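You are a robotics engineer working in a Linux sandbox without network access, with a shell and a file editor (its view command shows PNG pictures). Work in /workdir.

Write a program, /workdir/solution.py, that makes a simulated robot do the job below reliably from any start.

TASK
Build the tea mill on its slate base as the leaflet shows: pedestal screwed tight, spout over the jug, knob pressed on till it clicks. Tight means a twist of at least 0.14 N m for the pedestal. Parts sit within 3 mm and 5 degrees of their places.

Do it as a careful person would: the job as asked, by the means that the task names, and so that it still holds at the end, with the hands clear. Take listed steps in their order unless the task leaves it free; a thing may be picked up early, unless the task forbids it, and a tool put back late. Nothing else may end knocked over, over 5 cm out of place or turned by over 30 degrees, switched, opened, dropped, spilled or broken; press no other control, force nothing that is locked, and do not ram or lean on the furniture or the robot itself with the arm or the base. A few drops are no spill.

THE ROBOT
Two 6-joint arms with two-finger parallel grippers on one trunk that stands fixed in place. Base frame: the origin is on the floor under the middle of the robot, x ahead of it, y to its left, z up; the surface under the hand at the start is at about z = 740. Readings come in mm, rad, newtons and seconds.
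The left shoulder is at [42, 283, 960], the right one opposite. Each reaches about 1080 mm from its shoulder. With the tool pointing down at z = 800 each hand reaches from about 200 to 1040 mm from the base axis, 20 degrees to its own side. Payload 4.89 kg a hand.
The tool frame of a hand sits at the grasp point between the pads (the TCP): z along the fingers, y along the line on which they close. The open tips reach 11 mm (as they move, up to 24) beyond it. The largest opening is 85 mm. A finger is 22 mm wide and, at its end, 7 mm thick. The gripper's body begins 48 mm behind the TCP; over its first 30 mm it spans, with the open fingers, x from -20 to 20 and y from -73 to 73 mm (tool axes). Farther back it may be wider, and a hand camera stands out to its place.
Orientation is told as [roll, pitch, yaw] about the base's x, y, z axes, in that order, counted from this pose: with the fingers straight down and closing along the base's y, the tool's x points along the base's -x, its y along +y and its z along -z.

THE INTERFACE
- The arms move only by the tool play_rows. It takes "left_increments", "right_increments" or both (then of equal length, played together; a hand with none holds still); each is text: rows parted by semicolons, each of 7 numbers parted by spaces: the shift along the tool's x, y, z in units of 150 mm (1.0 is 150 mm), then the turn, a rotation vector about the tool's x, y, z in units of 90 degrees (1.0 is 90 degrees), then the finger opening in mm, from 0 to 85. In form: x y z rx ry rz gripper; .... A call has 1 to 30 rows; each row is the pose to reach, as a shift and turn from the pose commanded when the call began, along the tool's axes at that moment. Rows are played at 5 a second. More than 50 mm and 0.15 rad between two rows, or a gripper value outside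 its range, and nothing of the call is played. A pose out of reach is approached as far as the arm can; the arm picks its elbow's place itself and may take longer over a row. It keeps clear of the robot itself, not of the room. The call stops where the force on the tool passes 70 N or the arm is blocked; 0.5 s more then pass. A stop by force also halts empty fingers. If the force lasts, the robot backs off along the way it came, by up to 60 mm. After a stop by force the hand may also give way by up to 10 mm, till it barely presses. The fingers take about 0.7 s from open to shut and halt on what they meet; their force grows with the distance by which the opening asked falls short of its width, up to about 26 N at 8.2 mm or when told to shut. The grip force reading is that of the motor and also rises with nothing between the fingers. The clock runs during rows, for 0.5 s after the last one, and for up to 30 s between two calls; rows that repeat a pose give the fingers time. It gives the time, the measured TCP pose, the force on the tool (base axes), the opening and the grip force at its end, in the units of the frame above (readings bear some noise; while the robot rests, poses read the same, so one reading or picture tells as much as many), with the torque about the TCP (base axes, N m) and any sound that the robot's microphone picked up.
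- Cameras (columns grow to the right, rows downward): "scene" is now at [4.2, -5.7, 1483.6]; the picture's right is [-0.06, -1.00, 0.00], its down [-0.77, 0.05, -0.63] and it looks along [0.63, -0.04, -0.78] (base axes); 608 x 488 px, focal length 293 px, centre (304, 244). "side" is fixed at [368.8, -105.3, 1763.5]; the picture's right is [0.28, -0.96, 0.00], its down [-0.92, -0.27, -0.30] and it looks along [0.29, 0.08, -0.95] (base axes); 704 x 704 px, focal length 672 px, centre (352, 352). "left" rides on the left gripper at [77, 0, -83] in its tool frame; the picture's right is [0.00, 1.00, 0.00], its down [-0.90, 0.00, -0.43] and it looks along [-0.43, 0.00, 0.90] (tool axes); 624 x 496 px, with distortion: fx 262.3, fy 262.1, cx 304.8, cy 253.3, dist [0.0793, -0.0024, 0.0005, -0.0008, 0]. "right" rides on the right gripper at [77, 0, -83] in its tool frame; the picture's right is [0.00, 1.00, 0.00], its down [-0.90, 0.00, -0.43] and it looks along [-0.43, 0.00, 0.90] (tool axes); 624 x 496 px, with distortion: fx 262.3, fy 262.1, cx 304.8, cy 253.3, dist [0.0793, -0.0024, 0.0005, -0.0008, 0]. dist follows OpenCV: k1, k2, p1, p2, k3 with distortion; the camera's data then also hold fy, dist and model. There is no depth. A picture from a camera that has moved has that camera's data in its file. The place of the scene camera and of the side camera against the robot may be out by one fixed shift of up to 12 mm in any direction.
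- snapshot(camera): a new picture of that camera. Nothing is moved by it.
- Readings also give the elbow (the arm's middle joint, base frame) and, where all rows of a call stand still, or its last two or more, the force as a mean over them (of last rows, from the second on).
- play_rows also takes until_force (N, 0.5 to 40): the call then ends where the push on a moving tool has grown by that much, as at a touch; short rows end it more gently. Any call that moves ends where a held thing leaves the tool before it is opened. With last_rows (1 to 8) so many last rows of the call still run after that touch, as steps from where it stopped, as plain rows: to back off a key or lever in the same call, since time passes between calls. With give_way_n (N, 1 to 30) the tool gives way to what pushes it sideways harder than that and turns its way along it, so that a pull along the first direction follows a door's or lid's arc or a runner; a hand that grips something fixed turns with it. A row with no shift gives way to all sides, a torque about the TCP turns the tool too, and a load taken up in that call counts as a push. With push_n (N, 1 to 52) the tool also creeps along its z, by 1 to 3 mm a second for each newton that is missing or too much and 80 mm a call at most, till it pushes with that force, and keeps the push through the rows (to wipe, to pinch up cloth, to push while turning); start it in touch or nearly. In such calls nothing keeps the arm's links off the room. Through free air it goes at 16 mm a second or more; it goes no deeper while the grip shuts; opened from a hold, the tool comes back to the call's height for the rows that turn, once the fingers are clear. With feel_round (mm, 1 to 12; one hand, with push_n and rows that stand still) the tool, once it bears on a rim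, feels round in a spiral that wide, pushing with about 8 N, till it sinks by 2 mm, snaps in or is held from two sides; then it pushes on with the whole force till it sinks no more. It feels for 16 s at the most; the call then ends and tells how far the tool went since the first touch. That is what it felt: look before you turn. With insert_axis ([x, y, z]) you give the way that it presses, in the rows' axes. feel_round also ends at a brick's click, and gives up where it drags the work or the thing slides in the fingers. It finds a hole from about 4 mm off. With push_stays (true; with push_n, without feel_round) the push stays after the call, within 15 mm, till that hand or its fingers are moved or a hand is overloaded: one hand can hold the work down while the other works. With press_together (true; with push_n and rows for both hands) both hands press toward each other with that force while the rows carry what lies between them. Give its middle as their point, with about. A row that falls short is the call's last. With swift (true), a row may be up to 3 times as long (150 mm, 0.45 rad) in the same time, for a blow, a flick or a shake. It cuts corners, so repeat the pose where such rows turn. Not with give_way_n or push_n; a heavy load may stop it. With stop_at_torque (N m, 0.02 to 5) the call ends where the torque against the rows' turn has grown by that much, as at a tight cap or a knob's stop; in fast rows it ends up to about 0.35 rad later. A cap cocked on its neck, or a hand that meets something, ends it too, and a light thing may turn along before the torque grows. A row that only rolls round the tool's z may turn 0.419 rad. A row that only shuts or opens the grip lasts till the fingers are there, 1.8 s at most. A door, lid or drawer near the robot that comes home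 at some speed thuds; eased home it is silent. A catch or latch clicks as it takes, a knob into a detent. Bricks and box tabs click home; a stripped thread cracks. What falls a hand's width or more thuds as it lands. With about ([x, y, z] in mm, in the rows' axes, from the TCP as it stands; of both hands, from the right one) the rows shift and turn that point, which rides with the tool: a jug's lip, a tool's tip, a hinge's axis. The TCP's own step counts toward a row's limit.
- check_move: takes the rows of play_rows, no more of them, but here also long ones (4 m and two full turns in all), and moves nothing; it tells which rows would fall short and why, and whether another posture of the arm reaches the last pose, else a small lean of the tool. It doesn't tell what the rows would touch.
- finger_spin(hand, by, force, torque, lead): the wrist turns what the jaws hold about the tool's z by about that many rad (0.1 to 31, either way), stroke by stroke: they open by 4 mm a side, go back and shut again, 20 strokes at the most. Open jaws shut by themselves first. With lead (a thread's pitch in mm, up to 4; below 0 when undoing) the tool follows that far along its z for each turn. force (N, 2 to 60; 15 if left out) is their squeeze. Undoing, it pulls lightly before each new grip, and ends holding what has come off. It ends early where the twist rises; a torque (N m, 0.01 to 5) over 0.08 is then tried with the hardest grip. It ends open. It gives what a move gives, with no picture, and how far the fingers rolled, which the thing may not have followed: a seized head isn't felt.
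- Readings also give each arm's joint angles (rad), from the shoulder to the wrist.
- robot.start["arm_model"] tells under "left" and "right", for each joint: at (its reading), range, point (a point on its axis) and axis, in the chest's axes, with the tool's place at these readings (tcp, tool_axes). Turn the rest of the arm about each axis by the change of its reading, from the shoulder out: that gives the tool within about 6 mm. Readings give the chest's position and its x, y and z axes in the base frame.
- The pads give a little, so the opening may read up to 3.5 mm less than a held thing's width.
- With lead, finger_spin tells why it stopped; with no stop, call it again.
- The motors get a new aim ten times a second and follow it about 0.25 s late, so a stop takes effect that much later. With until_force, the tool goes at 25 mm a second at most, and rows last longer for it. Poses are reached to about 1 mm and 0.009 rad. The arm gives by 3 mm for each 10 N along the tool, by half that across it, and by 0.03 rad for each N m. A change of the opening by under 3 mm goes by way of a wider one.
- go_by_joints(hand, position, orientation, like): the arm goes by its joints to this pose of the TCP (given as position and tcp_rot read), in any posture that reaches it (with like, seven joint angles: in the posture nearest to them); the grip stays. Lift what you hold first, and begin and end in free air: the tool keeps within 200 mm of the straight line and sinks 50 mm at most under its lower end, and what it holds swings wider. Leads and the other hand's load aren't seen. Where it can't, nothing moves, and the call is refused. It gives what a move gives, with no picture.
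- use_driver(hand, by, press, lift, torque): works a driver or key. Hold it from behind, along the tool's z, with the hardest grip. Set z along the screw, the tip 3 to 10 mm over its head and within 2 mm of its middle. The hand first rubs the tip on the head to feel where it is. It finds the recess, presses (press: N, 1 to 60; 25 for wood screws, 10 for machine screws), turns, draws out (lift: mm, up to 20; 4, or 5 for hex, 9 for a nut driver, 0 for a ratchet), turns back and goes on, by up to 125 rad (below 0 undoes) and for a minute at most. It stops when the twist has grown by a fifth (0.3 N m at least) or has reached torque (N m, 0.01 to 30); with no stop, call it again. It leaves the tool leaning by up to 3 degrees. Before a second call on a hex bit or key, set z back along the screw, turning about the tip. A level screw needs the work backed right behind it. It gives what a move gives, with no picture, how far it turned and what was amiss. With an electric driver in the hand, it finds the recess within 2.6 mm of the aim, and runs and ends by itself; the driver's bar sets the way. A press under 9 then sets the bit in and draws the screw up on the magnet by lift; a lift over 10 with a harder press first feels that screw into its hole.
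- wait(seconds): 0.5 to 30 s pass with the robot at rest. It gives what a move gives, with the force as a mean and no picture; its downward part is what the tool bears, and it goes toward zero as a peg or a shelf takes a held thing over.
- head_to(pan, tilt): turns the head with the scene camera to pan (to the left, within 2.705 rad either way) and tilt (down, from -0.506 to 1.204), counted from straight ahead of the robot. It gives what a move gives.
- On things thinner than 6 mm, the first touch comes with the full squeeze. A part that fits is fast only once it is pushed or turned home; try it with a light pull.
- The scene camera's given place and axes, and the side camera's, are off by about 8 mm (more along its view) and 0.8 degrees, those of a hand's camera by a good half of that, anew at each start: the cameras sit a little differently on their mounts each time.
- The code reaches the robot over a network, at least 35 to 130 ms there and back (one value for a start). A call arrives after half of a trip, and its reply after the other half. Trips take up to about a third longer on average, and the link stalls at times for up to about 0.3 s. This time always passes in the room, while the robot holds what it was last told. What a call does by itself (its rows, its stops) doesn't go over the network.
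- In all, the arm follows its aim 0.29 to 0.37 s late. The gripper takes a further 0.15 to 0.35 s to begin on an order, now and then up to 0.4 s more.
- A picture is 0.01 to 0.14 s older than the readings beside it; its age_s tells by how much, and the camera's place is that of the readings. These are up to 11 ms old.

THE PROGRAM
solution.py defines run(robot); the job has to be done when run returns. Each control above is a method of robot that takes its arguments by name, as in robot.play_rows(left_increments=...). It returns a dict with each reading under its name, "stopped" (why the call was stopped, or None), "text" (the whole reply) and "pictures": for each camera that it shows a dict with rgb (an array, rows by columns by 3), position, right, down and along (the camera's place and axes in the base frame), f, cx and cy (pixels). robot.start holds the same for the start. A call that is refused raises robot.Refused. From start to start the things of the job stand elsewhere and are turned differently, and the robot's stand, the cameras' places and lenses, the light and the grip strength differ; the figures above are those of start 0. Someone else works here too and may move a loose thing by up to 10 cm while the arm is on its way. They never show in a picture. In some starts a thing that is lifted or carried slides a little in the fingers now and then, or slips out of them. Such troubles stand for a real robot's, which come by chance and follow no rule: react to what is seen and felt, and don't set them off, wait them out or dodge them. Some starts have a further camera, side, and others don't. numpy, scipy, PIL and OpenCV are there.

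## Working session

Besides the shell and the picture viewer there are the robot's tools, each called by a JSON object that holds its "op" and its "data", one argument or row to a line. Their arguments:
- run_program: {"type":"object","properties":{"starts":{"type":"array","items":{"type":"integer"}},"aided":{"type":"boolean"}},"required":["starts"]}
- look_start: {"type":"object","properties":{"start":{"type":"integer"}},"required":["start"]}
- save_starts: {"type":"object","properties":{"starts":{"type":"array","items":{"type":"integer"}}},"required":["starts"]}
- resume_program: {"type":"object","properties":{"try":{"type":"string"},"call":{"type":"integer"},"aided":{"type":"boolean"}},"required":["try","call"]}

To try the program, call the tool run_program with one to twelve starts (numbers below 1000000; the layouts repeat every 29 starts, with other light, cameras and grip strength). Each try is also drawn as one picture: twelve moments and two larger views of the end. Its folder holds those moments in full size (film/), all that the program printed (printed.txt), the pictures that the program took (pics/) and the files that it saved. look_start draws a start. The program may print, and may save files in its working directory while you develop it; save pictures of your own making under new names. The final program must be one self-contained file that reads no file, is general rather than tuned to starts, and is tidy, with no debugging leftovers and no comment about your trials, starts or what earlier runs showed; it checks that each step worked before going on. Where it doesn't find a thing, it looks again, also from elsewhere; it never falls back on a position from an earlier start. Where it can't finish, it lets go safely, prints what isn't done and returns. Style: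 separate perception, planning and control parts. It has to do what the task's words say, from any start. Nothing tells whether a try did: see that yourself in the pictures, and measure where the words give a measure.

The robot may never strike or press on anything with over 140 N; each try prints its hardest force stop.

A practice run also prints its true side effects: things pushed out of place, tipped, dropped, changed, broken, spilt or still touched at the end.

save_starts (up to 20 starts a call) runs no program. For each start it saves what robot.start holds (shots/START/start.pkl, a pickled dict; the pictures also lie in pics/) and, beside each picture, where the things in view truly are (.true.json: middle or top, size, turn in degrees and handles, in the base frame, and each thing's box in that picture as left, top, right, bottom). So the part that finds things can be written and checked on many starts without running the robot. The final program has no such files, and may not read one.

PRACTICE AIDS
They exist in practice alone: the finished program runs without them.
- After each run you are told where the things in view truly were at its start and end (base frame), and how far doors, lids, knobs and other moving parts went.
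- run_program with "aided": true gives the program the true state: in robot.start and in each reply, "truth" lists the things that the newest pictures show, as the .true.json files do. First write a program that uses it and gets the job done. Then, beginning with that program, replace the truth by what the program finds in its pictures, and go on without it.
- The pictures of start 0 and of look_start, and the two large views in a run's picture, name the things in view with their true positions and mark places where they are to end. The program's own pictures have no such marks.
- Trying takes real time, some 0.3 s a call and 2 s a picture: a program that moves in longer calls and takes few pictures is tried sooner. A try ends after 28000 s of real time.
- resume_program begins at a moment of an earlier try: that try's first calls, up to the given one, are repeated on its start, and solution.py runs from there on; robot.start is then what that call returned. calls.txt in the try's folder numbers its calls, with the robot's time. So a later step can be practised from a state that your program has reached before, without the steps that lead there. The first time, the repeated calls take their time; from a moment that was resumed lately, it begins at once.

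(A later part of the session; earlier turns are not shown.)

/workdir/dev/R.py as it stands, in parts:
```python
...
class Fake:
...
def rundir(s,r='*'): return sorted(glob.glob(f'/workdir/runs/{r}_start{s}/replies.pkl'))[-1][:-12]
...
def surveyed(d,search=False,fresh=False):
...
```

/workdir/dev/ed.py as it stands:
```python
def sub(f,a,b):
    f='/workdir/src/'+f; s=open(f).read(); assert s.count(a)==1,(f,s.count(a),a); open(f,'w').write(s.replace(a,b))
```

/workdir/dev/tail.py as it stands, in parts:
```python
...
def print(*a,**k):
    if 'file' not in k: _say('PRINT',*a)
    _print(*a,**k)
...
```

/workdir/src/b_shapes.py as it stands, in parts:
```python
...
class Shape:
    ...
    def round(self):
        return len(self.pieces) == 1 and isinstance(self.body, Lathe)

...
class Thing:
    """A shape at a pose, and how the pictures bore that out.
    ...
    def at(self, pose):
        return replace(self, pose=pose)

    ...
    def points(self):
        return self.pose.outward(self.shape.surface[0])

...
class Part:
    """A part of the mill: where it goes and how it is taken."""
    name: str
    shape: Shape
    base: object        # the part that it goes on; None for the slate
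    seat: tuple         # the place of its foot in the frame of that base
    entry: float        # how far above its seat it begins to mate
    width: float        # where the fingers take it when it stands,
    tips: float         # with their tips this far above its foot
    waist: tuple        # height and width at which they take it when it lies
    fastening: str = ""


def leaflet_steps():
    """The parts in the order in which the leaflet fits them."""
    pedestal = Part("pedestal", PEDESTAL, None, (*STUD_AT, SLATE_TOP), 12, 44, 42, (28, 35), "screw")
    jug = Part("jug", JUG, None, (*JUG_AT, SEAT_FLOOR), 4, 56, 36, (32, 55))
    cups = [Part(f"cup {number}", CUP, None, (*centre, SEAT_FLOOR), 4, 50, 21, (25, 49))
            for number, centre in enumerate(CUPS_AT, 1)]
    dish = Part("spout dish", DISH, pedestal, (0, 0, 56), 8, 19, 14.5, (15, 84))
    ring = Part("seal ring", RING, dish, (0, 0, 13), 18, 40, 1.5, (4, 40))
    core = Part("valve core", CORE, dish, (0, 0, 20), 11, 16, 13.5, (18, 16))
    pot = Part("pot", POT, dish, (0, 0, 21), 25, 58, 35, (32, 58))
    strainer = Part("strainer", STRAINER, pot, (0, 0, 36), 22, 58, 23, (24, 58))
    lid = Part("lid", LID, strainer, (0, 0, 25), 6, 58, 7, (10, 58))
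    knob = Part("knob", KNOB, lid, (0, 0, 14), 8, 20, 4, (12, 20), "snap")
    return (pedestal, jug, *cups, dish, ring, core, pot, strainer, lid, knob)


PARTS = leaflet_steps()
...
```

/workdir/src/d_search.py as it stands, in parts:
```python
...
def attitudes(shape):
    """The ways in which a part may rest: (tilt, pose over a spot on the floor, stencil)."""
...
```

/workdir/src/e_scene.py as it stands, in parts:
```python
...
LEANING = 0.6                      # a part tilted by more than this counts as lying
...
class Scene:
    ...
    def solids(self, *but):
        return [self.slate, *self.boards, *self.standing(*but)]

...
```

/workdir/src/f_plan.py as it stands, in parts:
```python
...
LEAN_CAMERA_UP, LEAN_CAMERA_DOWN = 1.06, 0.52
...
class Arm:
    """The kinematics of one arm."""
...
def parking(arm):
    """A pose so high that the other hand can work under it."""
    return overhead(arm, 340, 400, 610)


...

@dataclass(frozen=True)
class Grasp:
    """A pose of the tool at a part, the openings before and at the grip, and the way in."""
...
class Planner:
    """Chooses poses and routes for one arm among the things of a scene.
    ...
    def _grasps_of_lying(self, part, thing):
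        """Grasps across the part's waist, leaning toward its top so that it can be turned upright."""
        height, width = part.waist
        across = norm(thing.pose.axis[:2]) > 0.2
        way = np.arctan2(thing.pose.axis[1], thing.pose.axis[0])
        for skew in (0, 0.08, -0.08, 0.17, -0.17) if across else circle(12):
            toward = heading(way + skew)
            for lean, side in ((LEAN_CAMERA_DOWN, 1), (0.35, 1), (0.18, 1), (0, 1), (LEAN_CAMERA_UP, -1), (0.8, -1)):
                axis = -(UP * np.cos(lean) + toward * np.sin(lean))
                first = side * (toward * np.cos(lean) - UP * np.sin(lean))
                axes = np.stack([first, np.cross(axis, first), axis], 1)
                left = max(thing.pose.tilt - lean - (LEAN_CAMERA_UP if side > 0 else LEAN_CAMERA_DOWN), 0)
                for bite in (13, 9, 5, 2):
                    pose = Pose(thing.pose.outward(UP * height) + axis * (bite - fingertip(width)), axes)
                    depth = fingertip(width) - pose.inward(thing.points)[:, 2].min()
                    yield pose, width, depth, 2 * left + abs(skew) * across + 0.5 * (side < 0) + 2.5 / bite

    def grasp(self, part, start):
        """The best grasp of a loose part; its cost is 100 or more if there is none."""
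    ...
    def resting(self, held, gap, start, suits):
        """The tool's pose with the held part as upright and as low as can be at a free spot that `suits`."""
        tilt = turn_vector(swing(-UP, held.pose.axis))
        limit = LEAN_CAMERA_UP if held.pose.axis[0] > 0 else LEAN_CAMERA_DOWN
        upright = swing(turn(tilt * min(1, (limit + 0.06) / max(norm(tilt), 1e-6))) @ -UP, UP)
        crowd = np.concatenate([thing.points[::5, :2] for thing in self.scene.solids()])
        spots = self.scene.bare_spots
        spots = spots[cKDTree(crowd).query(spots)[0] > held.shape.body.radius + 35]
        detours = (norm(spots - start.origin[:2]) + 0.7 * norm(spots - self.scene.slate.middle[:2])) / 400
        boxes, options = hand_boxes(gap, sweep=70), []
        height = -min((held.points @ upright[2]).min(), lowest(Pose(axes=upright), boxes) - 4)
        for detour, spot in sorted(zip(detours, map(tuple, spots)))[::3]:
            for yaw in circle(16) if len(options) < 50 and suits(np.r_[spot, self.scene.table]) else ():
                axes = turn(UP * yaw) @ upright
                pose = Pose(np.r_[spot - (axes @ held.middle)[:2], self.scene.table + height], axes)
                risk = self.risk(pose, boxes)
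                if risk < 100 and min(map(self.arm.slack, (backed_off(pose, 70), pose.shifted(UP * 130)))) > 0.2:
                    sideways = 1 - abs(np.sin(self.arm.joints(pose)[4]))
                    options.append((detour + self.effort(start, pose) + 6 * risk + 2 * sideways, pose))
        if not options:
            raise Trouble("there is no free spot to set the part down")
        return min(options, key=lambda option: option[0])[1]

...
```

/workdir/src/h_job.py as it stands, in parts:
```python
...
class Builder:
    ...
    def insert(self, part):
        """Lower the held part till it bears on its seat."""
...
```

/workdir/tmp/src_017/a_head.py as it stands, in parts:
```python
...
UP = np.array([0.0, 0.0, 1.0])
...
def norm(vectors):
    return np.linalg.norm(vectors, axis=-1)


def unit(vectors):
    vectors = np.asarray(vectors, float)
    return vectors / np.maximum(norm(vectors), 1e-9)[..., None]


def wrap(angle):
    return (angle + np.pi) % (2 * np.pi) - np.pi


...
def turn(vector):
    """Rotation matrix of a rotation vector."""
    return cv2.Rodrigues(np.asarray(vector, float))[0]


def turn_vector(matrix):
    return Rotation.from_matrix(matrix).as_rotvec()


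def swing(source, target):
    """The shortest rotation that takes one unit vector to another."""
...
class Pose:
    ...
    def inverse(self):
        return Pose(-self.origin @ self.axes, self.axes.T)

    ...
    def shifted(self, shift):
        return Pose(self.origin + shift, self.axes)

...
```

```bash
cd /workdir; export OMP_NUM_THREADS=1; python3 - <<'E'
import sys; sys.path.insert(0,'dev')
from ed import sub
sub('b_shapes.py','''    waist: tuple        # height and width at which they take it when it lies
    fastening: str = ""
''','''    waist: tuple        # height and width at which they take it when it lies
    fastening: str = ""
    heel: tuple = ()    # the same when it is upside down, if its waist is too low then
''')
sub('b_shapes.py','22, 58, 23, (24, 58))','22, 58, 23, (24, 58), heel=(4, 47.5))')
sub('f_plan.py','''        height, width = part.waist
''','''        height, width = part.heel if part.heel and thing.pose.tilt > np.pi - LEANING else part.waist
''')
sub('f_plan.py','''        tilt = turn_vector(swing(-UP, held.pose.axis))
        limit = LEAN_CAMERA_UP if held.pose.axis[0] > 0 else LEAN_CAMERA_DOWN
        upright = swing(turn(tilt * min(1, (limit + 0.06) / max(norm(tilt), 1e-6))) @ -UP, UP)
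''','''        upright = righted(held.pose.axis)
''')
sub('f_plan.py','''@dataclass(frozen=True)
class Grasp:''','''def righted(axis):
    """Axes of a tool that leans as far as it may to bring this axis of its load upright."""
    middle, play = (LEAN_CAMERA_UP - LEAN_CAMERA_DOWN) / 2, (LEAN_CAMERA_UP + LEAN_CAMERA_DOWN) / 2 + 0.06
    lean = wrap(np.arctan2(axis[0], -axis[2]) - middle)
    if abs(lean) > play:
        axis = turn([0, -middle - np.sign(lean) * play, 0]) @ -UP
    return swing(axis, UP)


@dataclass(frozen=True)
class Grasp:''')
E
cat > dev/t35.py <<'E'
from R import *
for a in np.linspace(-3.1,3.1,13):
    ax=np.array([np.sin(a),0.02,-np.cos(a)]); ax=unit(ax); U=righted(ax)
    tilt = turn_vector(swing(-UP, ax)); limit = LEAN_CAMERA_UP if ax[0] > 0 else LEAN_CAMERA_DOWN
    old = swing(turn(tilt * min(1, (limit + 0.06) / max(norm(tilt), 1e-6))) @ -UP, UP)
    print(round(a,2),'tilt left',np.degrees(np.arccos((U@ax)[2])).round(),'old',np.degrees(np.arccos((old@ax)[2])).round(),'cam z',(U@[1,0,0])[2].round(2),(old@[1,0,0])[2].round(2))
d=rundir(121); f=Fake(d); sc,cams=surveyed(d,True)
rng=np.random.default_rng(0)
for part in PARTS:
  for it in range(2):
    keep=sc.loose[part]
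    crowd=np.concatenate([t.points[::5,:2] for t in sc.solids(part)]); sp=sc.bare_spots[cKDTree(crowd).query(sc.bare_spots)[0]>70]; sp=sp[(sp[:,0]>400)&(sp[:,0]<800)&(abs(sp[:,1])<450)]
    spot=sp[rng.integers(len(sp))]
    tilt,pose,_=attitudes(part.shape)[31]
    sc.loose[part]=th=Thing(part.shape,pose.shifted(np.r_[spot,sc.table]))
    pls=[Planner(sc,Arm(f.start,h)) for h in ('left','right')]
    g,pl=min(((pl.grasp(part,parking(pl.arm)),pl) for pl in pls),key=lambda x:x[0].cost)
    held=th.at(g.pose.inverse()@th.pose); del sc.loose[part]
    try: goal=pl.resting(held,g.width,g.pose,lambda q:True); t=(goal@held.pose); r=f'{np.degrees(t.tilt):.0f} lowest {held.at(t).points[:,2].min()-sc.table:.1f}'
    except Trouble as e: r=e
    print(part.name,spot,f'cost {g.cost:.2f} lean {np.degrees(np.pi-g.pose.tilt):.0f} ->',r,flush=True)
    sc.loose[part]=keep
E
timeout 560 python3 dev/t35.py
```

```text
-3.1 tilt left 118.0 old 144.0 cam z 0.9 -0.49
-2.58 tilt left 115.0 old 115.0 cam z -0.55 -0.55
-2.07 tilt left 85.0 old 85.0 cam z -0.55 -0.55
-1.55 tilt left 56.0 old 56.0 cam z -0.55 -0.55
-1.03 tilt left 26.0 old 26.0 cam z -0.55 -0.55
-0.52 tilt left nan old nan cam z -0.49 -0.49
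0.0 tilt left 0.0 old 0.0 cam z 0.0 0.0
0.52 tilt left nan old nan cam z 0.49 0.49
1.03 tilt left 0.0 old nan cam z 0.86 0.86
1.55 tilt left 25.0 old 25.0 cam z 0.9 0.9
2.07 tilt left 54.0 old 54.0 cam z 0.9 0.9
2.58 tilt left 84.0 old 84.0 cam z 0.9 0.9
3.1 tilt left 113.0 old 113.0 cam z 0.9 0.81
pedestal [ 748. -428.] cost 3.40 lean 30 -> 86 lowest 0.0
pedestal [ 660. -356.] cost 3.39 lean 30 -> 86 lowest -0.0
jug [ 620. -444.] cost 3.65 lean 30 -> 86 lowest 0.0
jug [424. 332.] cost 3.60 lean 30 -> 86 lowest 0.0
cup 1 [ 448. -340.] cost 4.49 lean 30 -> 86 lowest -0.0
cup 1 [ 408. -416.] cost 4.48 lean 30 -> 86 lowest 0.0
cup 2 [408. -48.] cost 4.48 lean 30 -> 86 lowest 0.0
cup 2 [ 404. -304.] cost 4.49 lean 30 -> 86 lowest -0.0
spout dish [ 416. -364.] cost 4.02 lean 30 -> 86 lowest 0.0
spout dish [ 720. -376.] cost 4.02 lean 30 -> 86 lowest 0.0
seal ring [ 656. -412.] cost 6.10 lean 10 -> 106 lowest 0.0
seal ring [ 764. -400.] cost 6.07 lean 10 -> 106 lowest 0.0
valve core [ 616. -420.] cost 5.22 lean 10 -> 106 lowest 7.1
valve core [ 652. -380.] cost 5.18 lean 10 -> 106 lowest 7.0
pot [ 788. -376.] cost 3.56 lean 30 -> 86 lowest 0.0
pot [ 692. -388.] cost 3.57 lean 30 -> 86 lowest 0.0
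strainer [ 660. -356.] cost 3.54 lean 30 -> 86 lowest 0.0
strainer [ 632. -424.] cost 3.58 lean 30 -> 86 lowest 0.0
lid [ 636. -356.] cost 4.40 lean 30 -> 86 lowest -0.0
lid [ 776. -368.] cost 4.36 lean 30 -> 86 lowest 0.0
knob [424. -36.] cost 5.06 lean 20 -> 96 lowest 5.8
knob [ 728. -384.] cost 5.07 lean 20 -> 96 lowest 5.7/workdir/dev/t35.py:6: RuntimeWarning: invalid value encountered in arccos
  print(round(a,2),'tilt left',np.degrees(np.arccos((U@ax)[2])).round(),'old',np.degrees(np.arccos((old@ax)[2])).round(),'cam z',(U@[1,0,0])[2].round(2),(old@[1,0,0])[2].round(2))
```

```bash
cd /workdir && ls && cat build.sh && wc -l src/* && ./build.sh dev && wc -l solution.py
```

```text
build.sh
dev
pics
runs
shots
solution.py
src
start0
tmp
#!/bin/bash
# ./build.sh [dev]
cd /workdir
cat src/[a-z]_*.py > solution.py
[ "$1" = dev ] && cat dev/tail.py >> solution.py
python3 -c "import runpy; runpy.run_path('solution.py')" && wc -l solution.py
   130 src/a_head.py
   314 src/b_shapes.py
   290 src/c_fit.py
   256 src/d_search.py
   287 src/e_scene.py
   404 src/f_plan.py
   138 src/g_control.py
   409 src/h_job.py
  2228 total
2313 solution.py
2313 solution.py
```

```bash
cd /workdir && cat src/a_head.py src/h_job.py
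```

```text
"""Build the tea mill on its slate base, as its leaflet shows.

Order of the leaflet: pedestal (screwed on the stud), jug and cups, spout dish,
seal ring and valve core, pot, strainer, lid, knob (pressed on).

The file has these parts, each using only the ones before it:
geometry, catalogue of shapes, perception, planning, control, and the job.
Lengths are in mm, angles in rad, forces in N.
"""
from collections import Counter
from dataclasses import dataclass, field, replace
from functools import cached_property, lru_cache
from itertools import chain, cycle

import cv2
import numpy as np
from scipy import ndimage
from scipy.spatial import cKDTree
from scipy.spatial.transform import Rotation


# =============================================================================
# Geometry
# =============================================================================

UP = np.array([0.0, 0.0, 1.0])
TOOL_DOWN = np.diag([-1.0, 1.0, -1.0])


def norm(vectors):
    return np.linalg.norm(vectors, axis=-1)


def unit(vectors):
    vectors = np.asarray(vectors, float)
    return vectors / np.maximum(norm(vectors), 1e-9)[..., None]


def wrap(angle):
    return (angle + np.pi) % (2 * np.pi) - np.pi


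def heading(angle):
    """Level unit vector(s) at the given angle(s) from the x axis."""
    return np.stack([np.cos(angle), np.sin(angle), np.zeros_like(angle, float)], -1)


def turn(vector):
    """Rotation matrix of a rotation vector."""
    return cv2.Rodrigues(np.asarray(vector, float))[0]


def turn_vector(matrix):
    return Rotation.from_matrix(matrix).as_rotvec()


def swing(source, target):
    """The shortest rotation that takes one unit vector to another."""
    axis = np.cross(source, target)
    angle = np.arctan2(norm(axis), np.dot(source, target))
    if norm(axis) < 1e-9:
        axis = np.cross(source, [0.6, 0.8, 0.0])
    return turn(unit(axis) * angle)


def tool_axes(yaw, pitch=0.0, roll=0.0):
    """Axes of a tool whose orientation is told as the robot tells it."""
    return Rotation.from_euler("xyz", [roll, pitch, yaw]).as_matrix() @ TOOL_DOWN


@dataclass(frozen=True, eq=False)
class Pose:
    """A frame: its origin and its axes (columns) in the frame that holds it."""
    origin: np.ndarray = field(default_factory=lambda: np.zeros(3))
    axes: np.ndarray = field(default_factory=lambda: np.eye(3))

    def __matmul__(self, inner):
        return Pose(self.outward(inner.origin), self.axes @ inner.axes)

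    def inverse(self):
        return Pose(-self.origin @ self.axes, self.axes.T)

    def outward(self, points):
        return np.asarray(points, float) @ self.axes.T + self.origin

    def inward(self, points):
        return (np.asarray(points, float) - self.origin) @ self.axes

    def shifted(self, shift):
        return Pose(self.origin + shift, self.axes)

    def twisted(self, twist):
        """Moved by a shift and a rotation vector, both in its own axes."""
        return self @ Pose(np.asarray(twist[:3], float), turn(twist[3:]))

    def twist_to(self, other):
        step = self.inverse() @ other
        return np.r_[step.origin, turn_vector(step.axes)]

    @property
    def axis(self):
        return self.axes[:, 2]

    @property
    def tilt(self):
        return float(np.arccos(np.clip(self.axes[2, 2], -1, 1)))

    @property
    def yaw(self):
        return float(np.arctan2(self.axes[1, 0], self.axes[0, 0]))


def level_pose(x=0.0, y=0.0, z=0.0, yaw=0.0):
    return Pose(np.array([x, y, z], float), turn(UP * yaw))


def circle(count):
    """So many angles, evenly spread over a full turn."""
    return wrap(np.arange(count) * 2 * np.pi / count)


def crosses_boxes(points, eye, boxes):
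    """Which lines from the points to the eye pass through one of the (low, high) boxes."""
    start = points[..., None, :]
    sight = eye - start + 1e-9
    low, high = (boxes[:, 0] - start) / sight, (boxes[:, 1] - start) / sight
    enter, leave = np.minimum(low, high).max(-1), np.maximum(low, high).min(-1)
    return ((leave > enter) & (leave > 0) & (enter < 1)).any(-1)


# =============================================================================
# The job
# =============================================================================

ATTEMPTS = 10
SCAN_OFFSETS = (0, 35, 70)
FINGER_ROOM = 9.0                  # how much wider than a part the fingers open to let it go
SPOUT_PLAY = 0.05


class Builder:
    """Builds the mill with one hand at a time, the other one parked."""

    def __init__(self, robot):
        self.scene = Scene()
        self.sounds = []
        self.hands = [Hand(robot, side, self.scene, self.sounds) for side in ("left", "right")]
        self.hand = self.hands[0]
        self.carried = None
        self.attempts = Counter()
        self.scan_offsets = cycle(SCAN_OFFSETS)

    def use(self, hand):
        if hand is not self.hand:
            self.park()
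            self.hand = hand
        return hand

    def park(self):
        self.hand.travel(parking(self.hand.arm), WIDEST)

    def heard(self, sound):
        return any(sound in line for line in self.sounds)

    # --- Looking ---------------------------------------------------------------

    def look_at(self, target, rise, count=1, eyes=(), but=()):
        """Pictures of a target from so many sides, other than those of the given eyes."""
        hand, pictures = self.hand, []
        for _ in range(count):
            seen_from = [*eyes, *(picture.pose.origin for picture in pictures)]
            hand.travel(hand.planner.viewpoint(hand.pose, target, rise, hand.gap, hand.held, seen_from, but))
            pictures.append(hand.picture())
        return pictures

    def scan_table(self):
        """Pictures of the whole table from both hands, each time from other places."""
        pictures, offset = [], next(self.scan_offsets)
        for hand in self.hands:
            hand.glide(parking(hand.arm))
        for hand in self.hands:
            for pose in scanning(hand.arm, offset):
                hand.glide(pose)
                pictures.append(hand.picture())
            hand.glide(parking(hand.arm))
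        return pictures

    def view_slate(self):
        """The slate, and close pictures from all round that agree on where it is."""
        for _ in range(3):
            pictures = []
            for pose in self.hand.planner.views_of_slate(self.hand.gap):
                self.hand.travel(pose)
                pictures.append(self.hand.picture())
            slate = find_slate(SLATE, pictures, square(self.scene.slate.middle, 260), self.scene.table)
            if slate and min(colour_likeness(slate, [picture]) for picture in pictures) > 0.85 * slate.likeness:
                return slate, pictures
            self.scene.slate = find_slate(SLATE, pictures[-1:], TABLE_AREA, self.scene.table) or self.scene.slate
        raise Trouble("the slate doesn't show clearly")

    def calibrate(self, pictures):
        """Calibrate both cameras on close views of the slate and on these views of the table."""
        sightings = [(self.scene.slate, pictures)]
        for hand in self.hands:
            self.use(hand)
            sightings.append(self.view_slate())
        self.scene.calibrate([hand.camera for hand in self.hands], sightings, pictures)

    def survey(self):
        """Find the slate, calibrate the cameras, and find the parts."""
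        for _ in SCAN_OFFSETS:
            pictures = self.scan_table()
            for hand in self.hands:
                hand.camera.balance([picture for picture in pictures if picture.camera is hand.camera])
            if self.scene.lay_out(pictures):
                break
        else:
            raise Trouble("the slate isn't to be seen")
        self.calibrate(pictures)
        self.scene.map_table(pictures)
        self.scene.search(PARTS, pictures)

    def look_round(self, part):
        """Look for a part round about where it was last seen, and for what it may have upset there."""
        scene, place = self.scene, np.r_[self.scene.last_seen[part][:2], self.scene.table]
        self.use(min(self.hands, key=lambda hand: norm(hand.arm.shoulder - place) - 150 * (hand is self.hand)))
        pictures = self.look_at(place, 190, 4)
        scene.notice_moves(pictures)
        scene.track_slate(pictures)
        scene.search([part], pictures, square(place, 220))
        if part not in scene.loose:
            scene.search_above(part, pictures)
        if not scene.last_seen:
            scene.recheck(pictures)

    def find_strays(self):
        """Find again the parts that have gone astray: near their last places, or else anywhere."""
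        scene, sought = self.scene, set()
        while strays := [part for part in scene.last_seen if part not in sought]:
            sought.add(strays[0])
            self.look_round(strays[0])
        if any(part not in scene.loose for part in scene.missing()):
            self.park()
            pictures = self.scan_table()
            scene.track_slate(showing(scene.slate, pictures))
            scene.search(scene.missing(), pictures)

    def confirm(self, part, pictures):
        self.scene.notice_moves(pictures, part)
        if not self.scene.refit(part, pictures):
            raise Trouble("it isn't where it was")

    # --- Taking and setting down ---------------------------------------------------

    def best_grasp(self, part):
        grasp = self.hand.planner.grasp(part, self.hand.pose)
        if grasp.cost >= 100:
            raise Trouble("the fingers can't get at it")
        return grasp

    def choose_hand(self, part):
        def cost(hand):
            distance = norm(self.scene.loose[part].middle - hand.arm.shoulder)
            return (min(hand.planner.grasp(part, hand.pose).cost, 200) + distance / 500 + 0.1 * (hand is not self.hand)
                    + 20 * (not hand.planner.reaches(self.scene.seat(part).origin)))
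        return self.use(min(self.hands, key=cost))

    def go_astride(self, grasp):
        """Bring the open fingers gently down to a grasp's pose; they back off if they meet something."""
        hand = self.hand
        hand.travel(grasp.hover, grasp.opening)
        hand.settle(grasp.hover)
        if hand.advance(grasp.pose, 5) and norm(hand.pose.origin - grasp.pose.origin) > 3.5:
            hand.glide(grasp.hover, 10)
            raise Trouble("the fingers met something on the way to it")
        hand.settle(grasp.pose)

    def take_hold(self, part):
        """Look at a loose part from three sides and shut the fingers on it; gives the grasp."""
        hand = self.choose_hand(part)
        eye = hand.planner.grasp(part, hand.pose).hover.outward(CAMERA_IN_TOOL)
        pictures = self.look_at(self.scene.loose[part].middle, 110, 2, [eye], [part])
        self.confirm(part, pictures)
        grasp = self.best_grasp(part)
        hand.travel(grasp.hover, grasp.opening)
        self.confirm(part, pictures + [hand.picture()])
        grasp = self.best_grasp(part)
        self.go_astride(grasp)
        try:
            hand.grip(self.scene.loose[part], grasp.width)
        except Trouble:
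            hand.open(grasp.opening)
            hand.glide(grasp.hover, 10)
            raise
        del self.scene.loose[part]
        self.carried = part
        return grasp

    def let_go(self, part):
        """Open the fingers and draw them clear of the part."""
        hand = self.hand
        depth = fingertip(hand.gap) - hand.held.points[:, 2].min()
        self.scene.loose[part] = hand.open(hand.gap + FINGER_ROOM)
        hand.withdraw(depth + HOVER)

    def set_down(self, part):
        """Stand the held part on a free spot from where it can be taken to its seat."""
        hand, seat = self.hand, self.scene.seat(part).origin
        able = [other.planner for other in self.hands if other.planner.reaches(seat)]

        def suits(place):
            return any(planner.reaches(place) for planner in able)

        hand.picture()
        for _ in range(3):
            goal = hand.planner.resting(hand.held, hand.gap, hand.pose, suits)
            planned = hand.held
            hand.travel(goal.shifted(UP * HOVER))
            hand.picture()
            if planned.pose.axis @ hand.held.pose.axis > np.cos(0.1):
                hand.advance(goal.shifted(-UP * 8), 3)
                if hand.pose.origin[2] < goal.origin[2] + 8:
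                    return self.let_go(part)
                self.scene.rule_out(hand.load.middle)
                hand.glide(hand.pose.shifted(UP * HOVER), 10)
        raise Trouble("it can't be set down")

    # --- Fitting ---------------------------------------------------------------------

    def seated_pose(self, part):
        """The tool's pose with the held part on its seat."""
        hand = self.hand
        goal = hand.planner.seating(part, hand.held, hand.gap, hand.pose)
        if goal is None:
            raise Trouble("the hand can't put it on its seat")
        return goal

    def sight_seat(self, part):
        """Bring the held part, the slate and the part below up to date."""
        scene, pictures = self.scene, [self.hand.picture()]
        if not scene.track_slate(pictures):
            pictures = self.look_at(scene.slate.middle, 260, 2)
            if not scene.track_slate(pictures):
                raise Trouble("the slate isn't where it was")
        if part.base:
            scene.refit_built(part.base, pictures)

    def aim(self, part):
        """Bring the held part just over its seat; gives the tool's pose with the part seated."""
        hand, rise = self.hand, UP * (part.entry + HOVER)
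        hover = hand.planner.aloft(self.seated_pose(part).shifted(rise), hand_boxes(hand.gap, hand.held))
        for _ in range(5):
            hand.travel(hover)
            self.sight_seat(part)
            goal = self.seated_pose(part)
            hover = goal.shifted(rise)
            if norm(hand.pose.twist_to(hover) * [1, 1, 0.4, 50, 50, 25]) < 4:
                mouth = goal.shifted(UP * (part.entry + 3))
                hand.glide(mouth, 8)
                hand.settle(mouth)
                return goal
        raise Trouble("its seat doesn't keep still")

    def insert(self, part):
        """Lower the held part till it bears on its seat."""
        hand = self.hand
        allowed = 7.0 if part.fastening == "screw" else max(2.0, 0.45 * part.entry)
        for feel in (False, False, True):
            goal = self.aim(part)
            hand.advance(goal.shifted(-UP * 4), 3)
            if feel and (hand.pose.origin - goal.origin)[2] > allowed:
                hand.press(8, feel_round=3)
            if (hand.pose.origin - goal.origin)[2] <= allowed or self.heard("snap"):
                return
            hand.glide(Pose(np.r_[hand.pose.origin[:2], goal.origin[2] + part.entry + HOVER], hand.pose.axes), 10)
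        raise Trouble("it doesn't go onto its seat")

    def inspect(self, part):
        """Look at a part that was let go on its seat; tells whether it sits right."""
        pictures = [self.hand.picture()]
        pictures += self.look_at(self.scene.loose[part].middle, 100, eyes=[pictures[0].pose.origin], but=[part])
        self.scene.track_slate(pictures)
        if part.base:
            self.scene.refit_built(part.base, pictures)
        return self.scene.check_seated(part, pictures)

    def screw_tight(self, part):
        """Screw the part between the fingers down its stud; tells whether it came tight."""
        hand = self.hand
        self.scene.loose[part] = Thing(part.shape, self.scene.seat(part))
        tight = any(hand.spin(12) for _ in range(4))
        hand.withdraw(part.shape.body.height - part.tips + HOVER)
        return tight

    def snap_on(self):
        """Press the held part on till it clicks, then centre it over the stud; tells whether it clicked."""
        hand = self.hand
        for force in (8, 14, 20):
            if not self.heard("snap"):
                hand.press(force)
        if self.heard("snap"):
            hand.settle(hand.pose.shifted((self.scene.stud - hand.load.middle) * [1, 1, 0]))
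        return self.heard("snap")

    def fasten(self, part):
        """Make fast the held part, which bears on its seat, let it go and check it."""
        if part.fastening == "screw":
            fast = self.screw_tight(part)
        else:
            fast = part.fastening != "snap" or self.snap_on()
            self.let_go(part)
        if not self.inspect(part):
            raise Trouble("it doesn't sit right")
        if not fast:
            self.scene.loose[part] = self.scene.built.pop(part)
            raise Trouble("it didn't come fast")
        self.sounds.clear()
        for hand in self.hands:
            hand.planner.setbacks.clear()

    def handle(self, part):
        """Take a loose part one step on: upright, within reach of its seat, or onto it."""
        if part not in self.scene.loose:
            raise Trouble("it isn't to be seen")
        lying, threaded = self.scene.lies(part), self.scene.on_thread(part)
        grasp = self.take_hold(part)
        hand = self.hand
        if threaded:
            hand.spin(-4)
            return self.fasten(part)
        hand.glide(hand.pose.shifted(UP * (grasp.depth + 10)), 10)
        if lying or not hand.planner.reaches(self.scene.seat(part).origin):
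            return self.set_down(part)
        self.insert(part)
        if part.fastening == "screw":
            hand.press(6)
        self.fasten(part)

    def turn_spout(self):
        """Take the spout between the fingers and swing it over the jug."""
        pinches = {hand: hand.planner.spout_pinch(SPOUT_DISH, hand.pose) for hand in self.hands}
        hand = self.use(min(pinches, key=lambda hand: pinches[hand][0].cost))
        pinch, arc = pinches[hand]
        if pinch.cost >= 100:
            raise Trouble("the fingers can't get at the spout")
        self.go_astride(pinch)
        hand.open(pinch.width)
        hand.follow(arc + arc[-1:])
        hand.settle(arc[-1])
        hand.open(pinch.opening)
        hand.withdraw(pinch.depth + HOVER)
        self.scene.built[SPOUT_DISH] = Thing(DISH, self.scene.seat(SPOUT_DISH))

    def review(self):
        """Look over the whole mill and turn its spout if need be; tells whether all was in place."""
        scene = self.scene
        pictures = self.look_at(scene.seat(SPOUT_DISH).outward([55, 0, 22]), 150, 3, but=[SPOUT_DISH])
        if not scene.track_slate(pictures):
            raise Trouble("the slate isn't where it was")
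        scene.recheck(pictures)
        if scene.missing():
            return False
        if scene.spout_error(SPOUT_DISH, pictures) > SPOUT_PLAY:
            self.turn_spout()
            return False
        return True

    # --- The steps ---------------------------------------------------------------------

    def next_part(self):
        """The part to handle next, or None. Lying parts are stood up first; the rest keep the leaflet's order."""
        missing = self.scene.missing()
        lying = [part for part in missing if self.scene.lies(part) and self.attempts[part] < 3]
        return next(iter(lying + missing), None)

    def step(self):
        """Do the next thing that is to be done; tells whether the mill is finished."""
        try:
            if self.hand.held:
                self.set_down(self.carried)
            self.find_strays()
            part = self.next_part()
            if not part:
                return self.review()
            self.handle(part)
            return False
        except Dropped:
            self.scene.lose(self.carried, self.hand.pose.origin)
            self.hand.open(self.hand.gap + 60)
            self.hand.withdraw(40)
            raise

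    def build(self):
        """Take step after step, starting anew after each trouble."""
        self.survey()
        finished = False
        while not finished:
            part = self.next_part()
            name = part.name if part else "mill"
            self.attempts[part] += 1
            if self.attempts[part] > ATTEMPTS:
                raise Stuck(f"the {name} couldn't be brought into place")
            try:
                finished = self.step()
            except Trouble as trouble:
                print(f"{name}: {trouble}")
                self.hand.planner.setbacks.append(self.hand.goal)

    def empty_hand(self):
        """Set down what is held: on a free spot, or failing that on whatever lies below it."""
        hand = self.hand
        try:
            if hand.held:
                self.set_down(self.carried)
        finally:
            if hand.held:
                hand.advance(hand.pose.shifted(UP * (self.scene.table - hand.load.points[:, 2].min() - 5)), 5)
                self.let_go(self.carried)

    def finish(self):
        """Leave the hands empty and clear, and tell what is missing."""
        for action in (self.empty_hand, self.park) if self.scene.slate else ():
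            try:
                action()
            except Trouble as trouble:
                print(f"While clearing the hand: {trouble}.")
        if self.scene.missing():
            print("Not fitted:", ", ".join(part.name for part in self.scene.missing()))


def run(robot):
    builder = Builder(robot)
    try:
        builder.build()
        print("The tea mill is built.")
    except (Trouble, Stuck) as trouble:
        print(f"The job isn't done: {trouble}.")
    finally:
        builder.finish()
```

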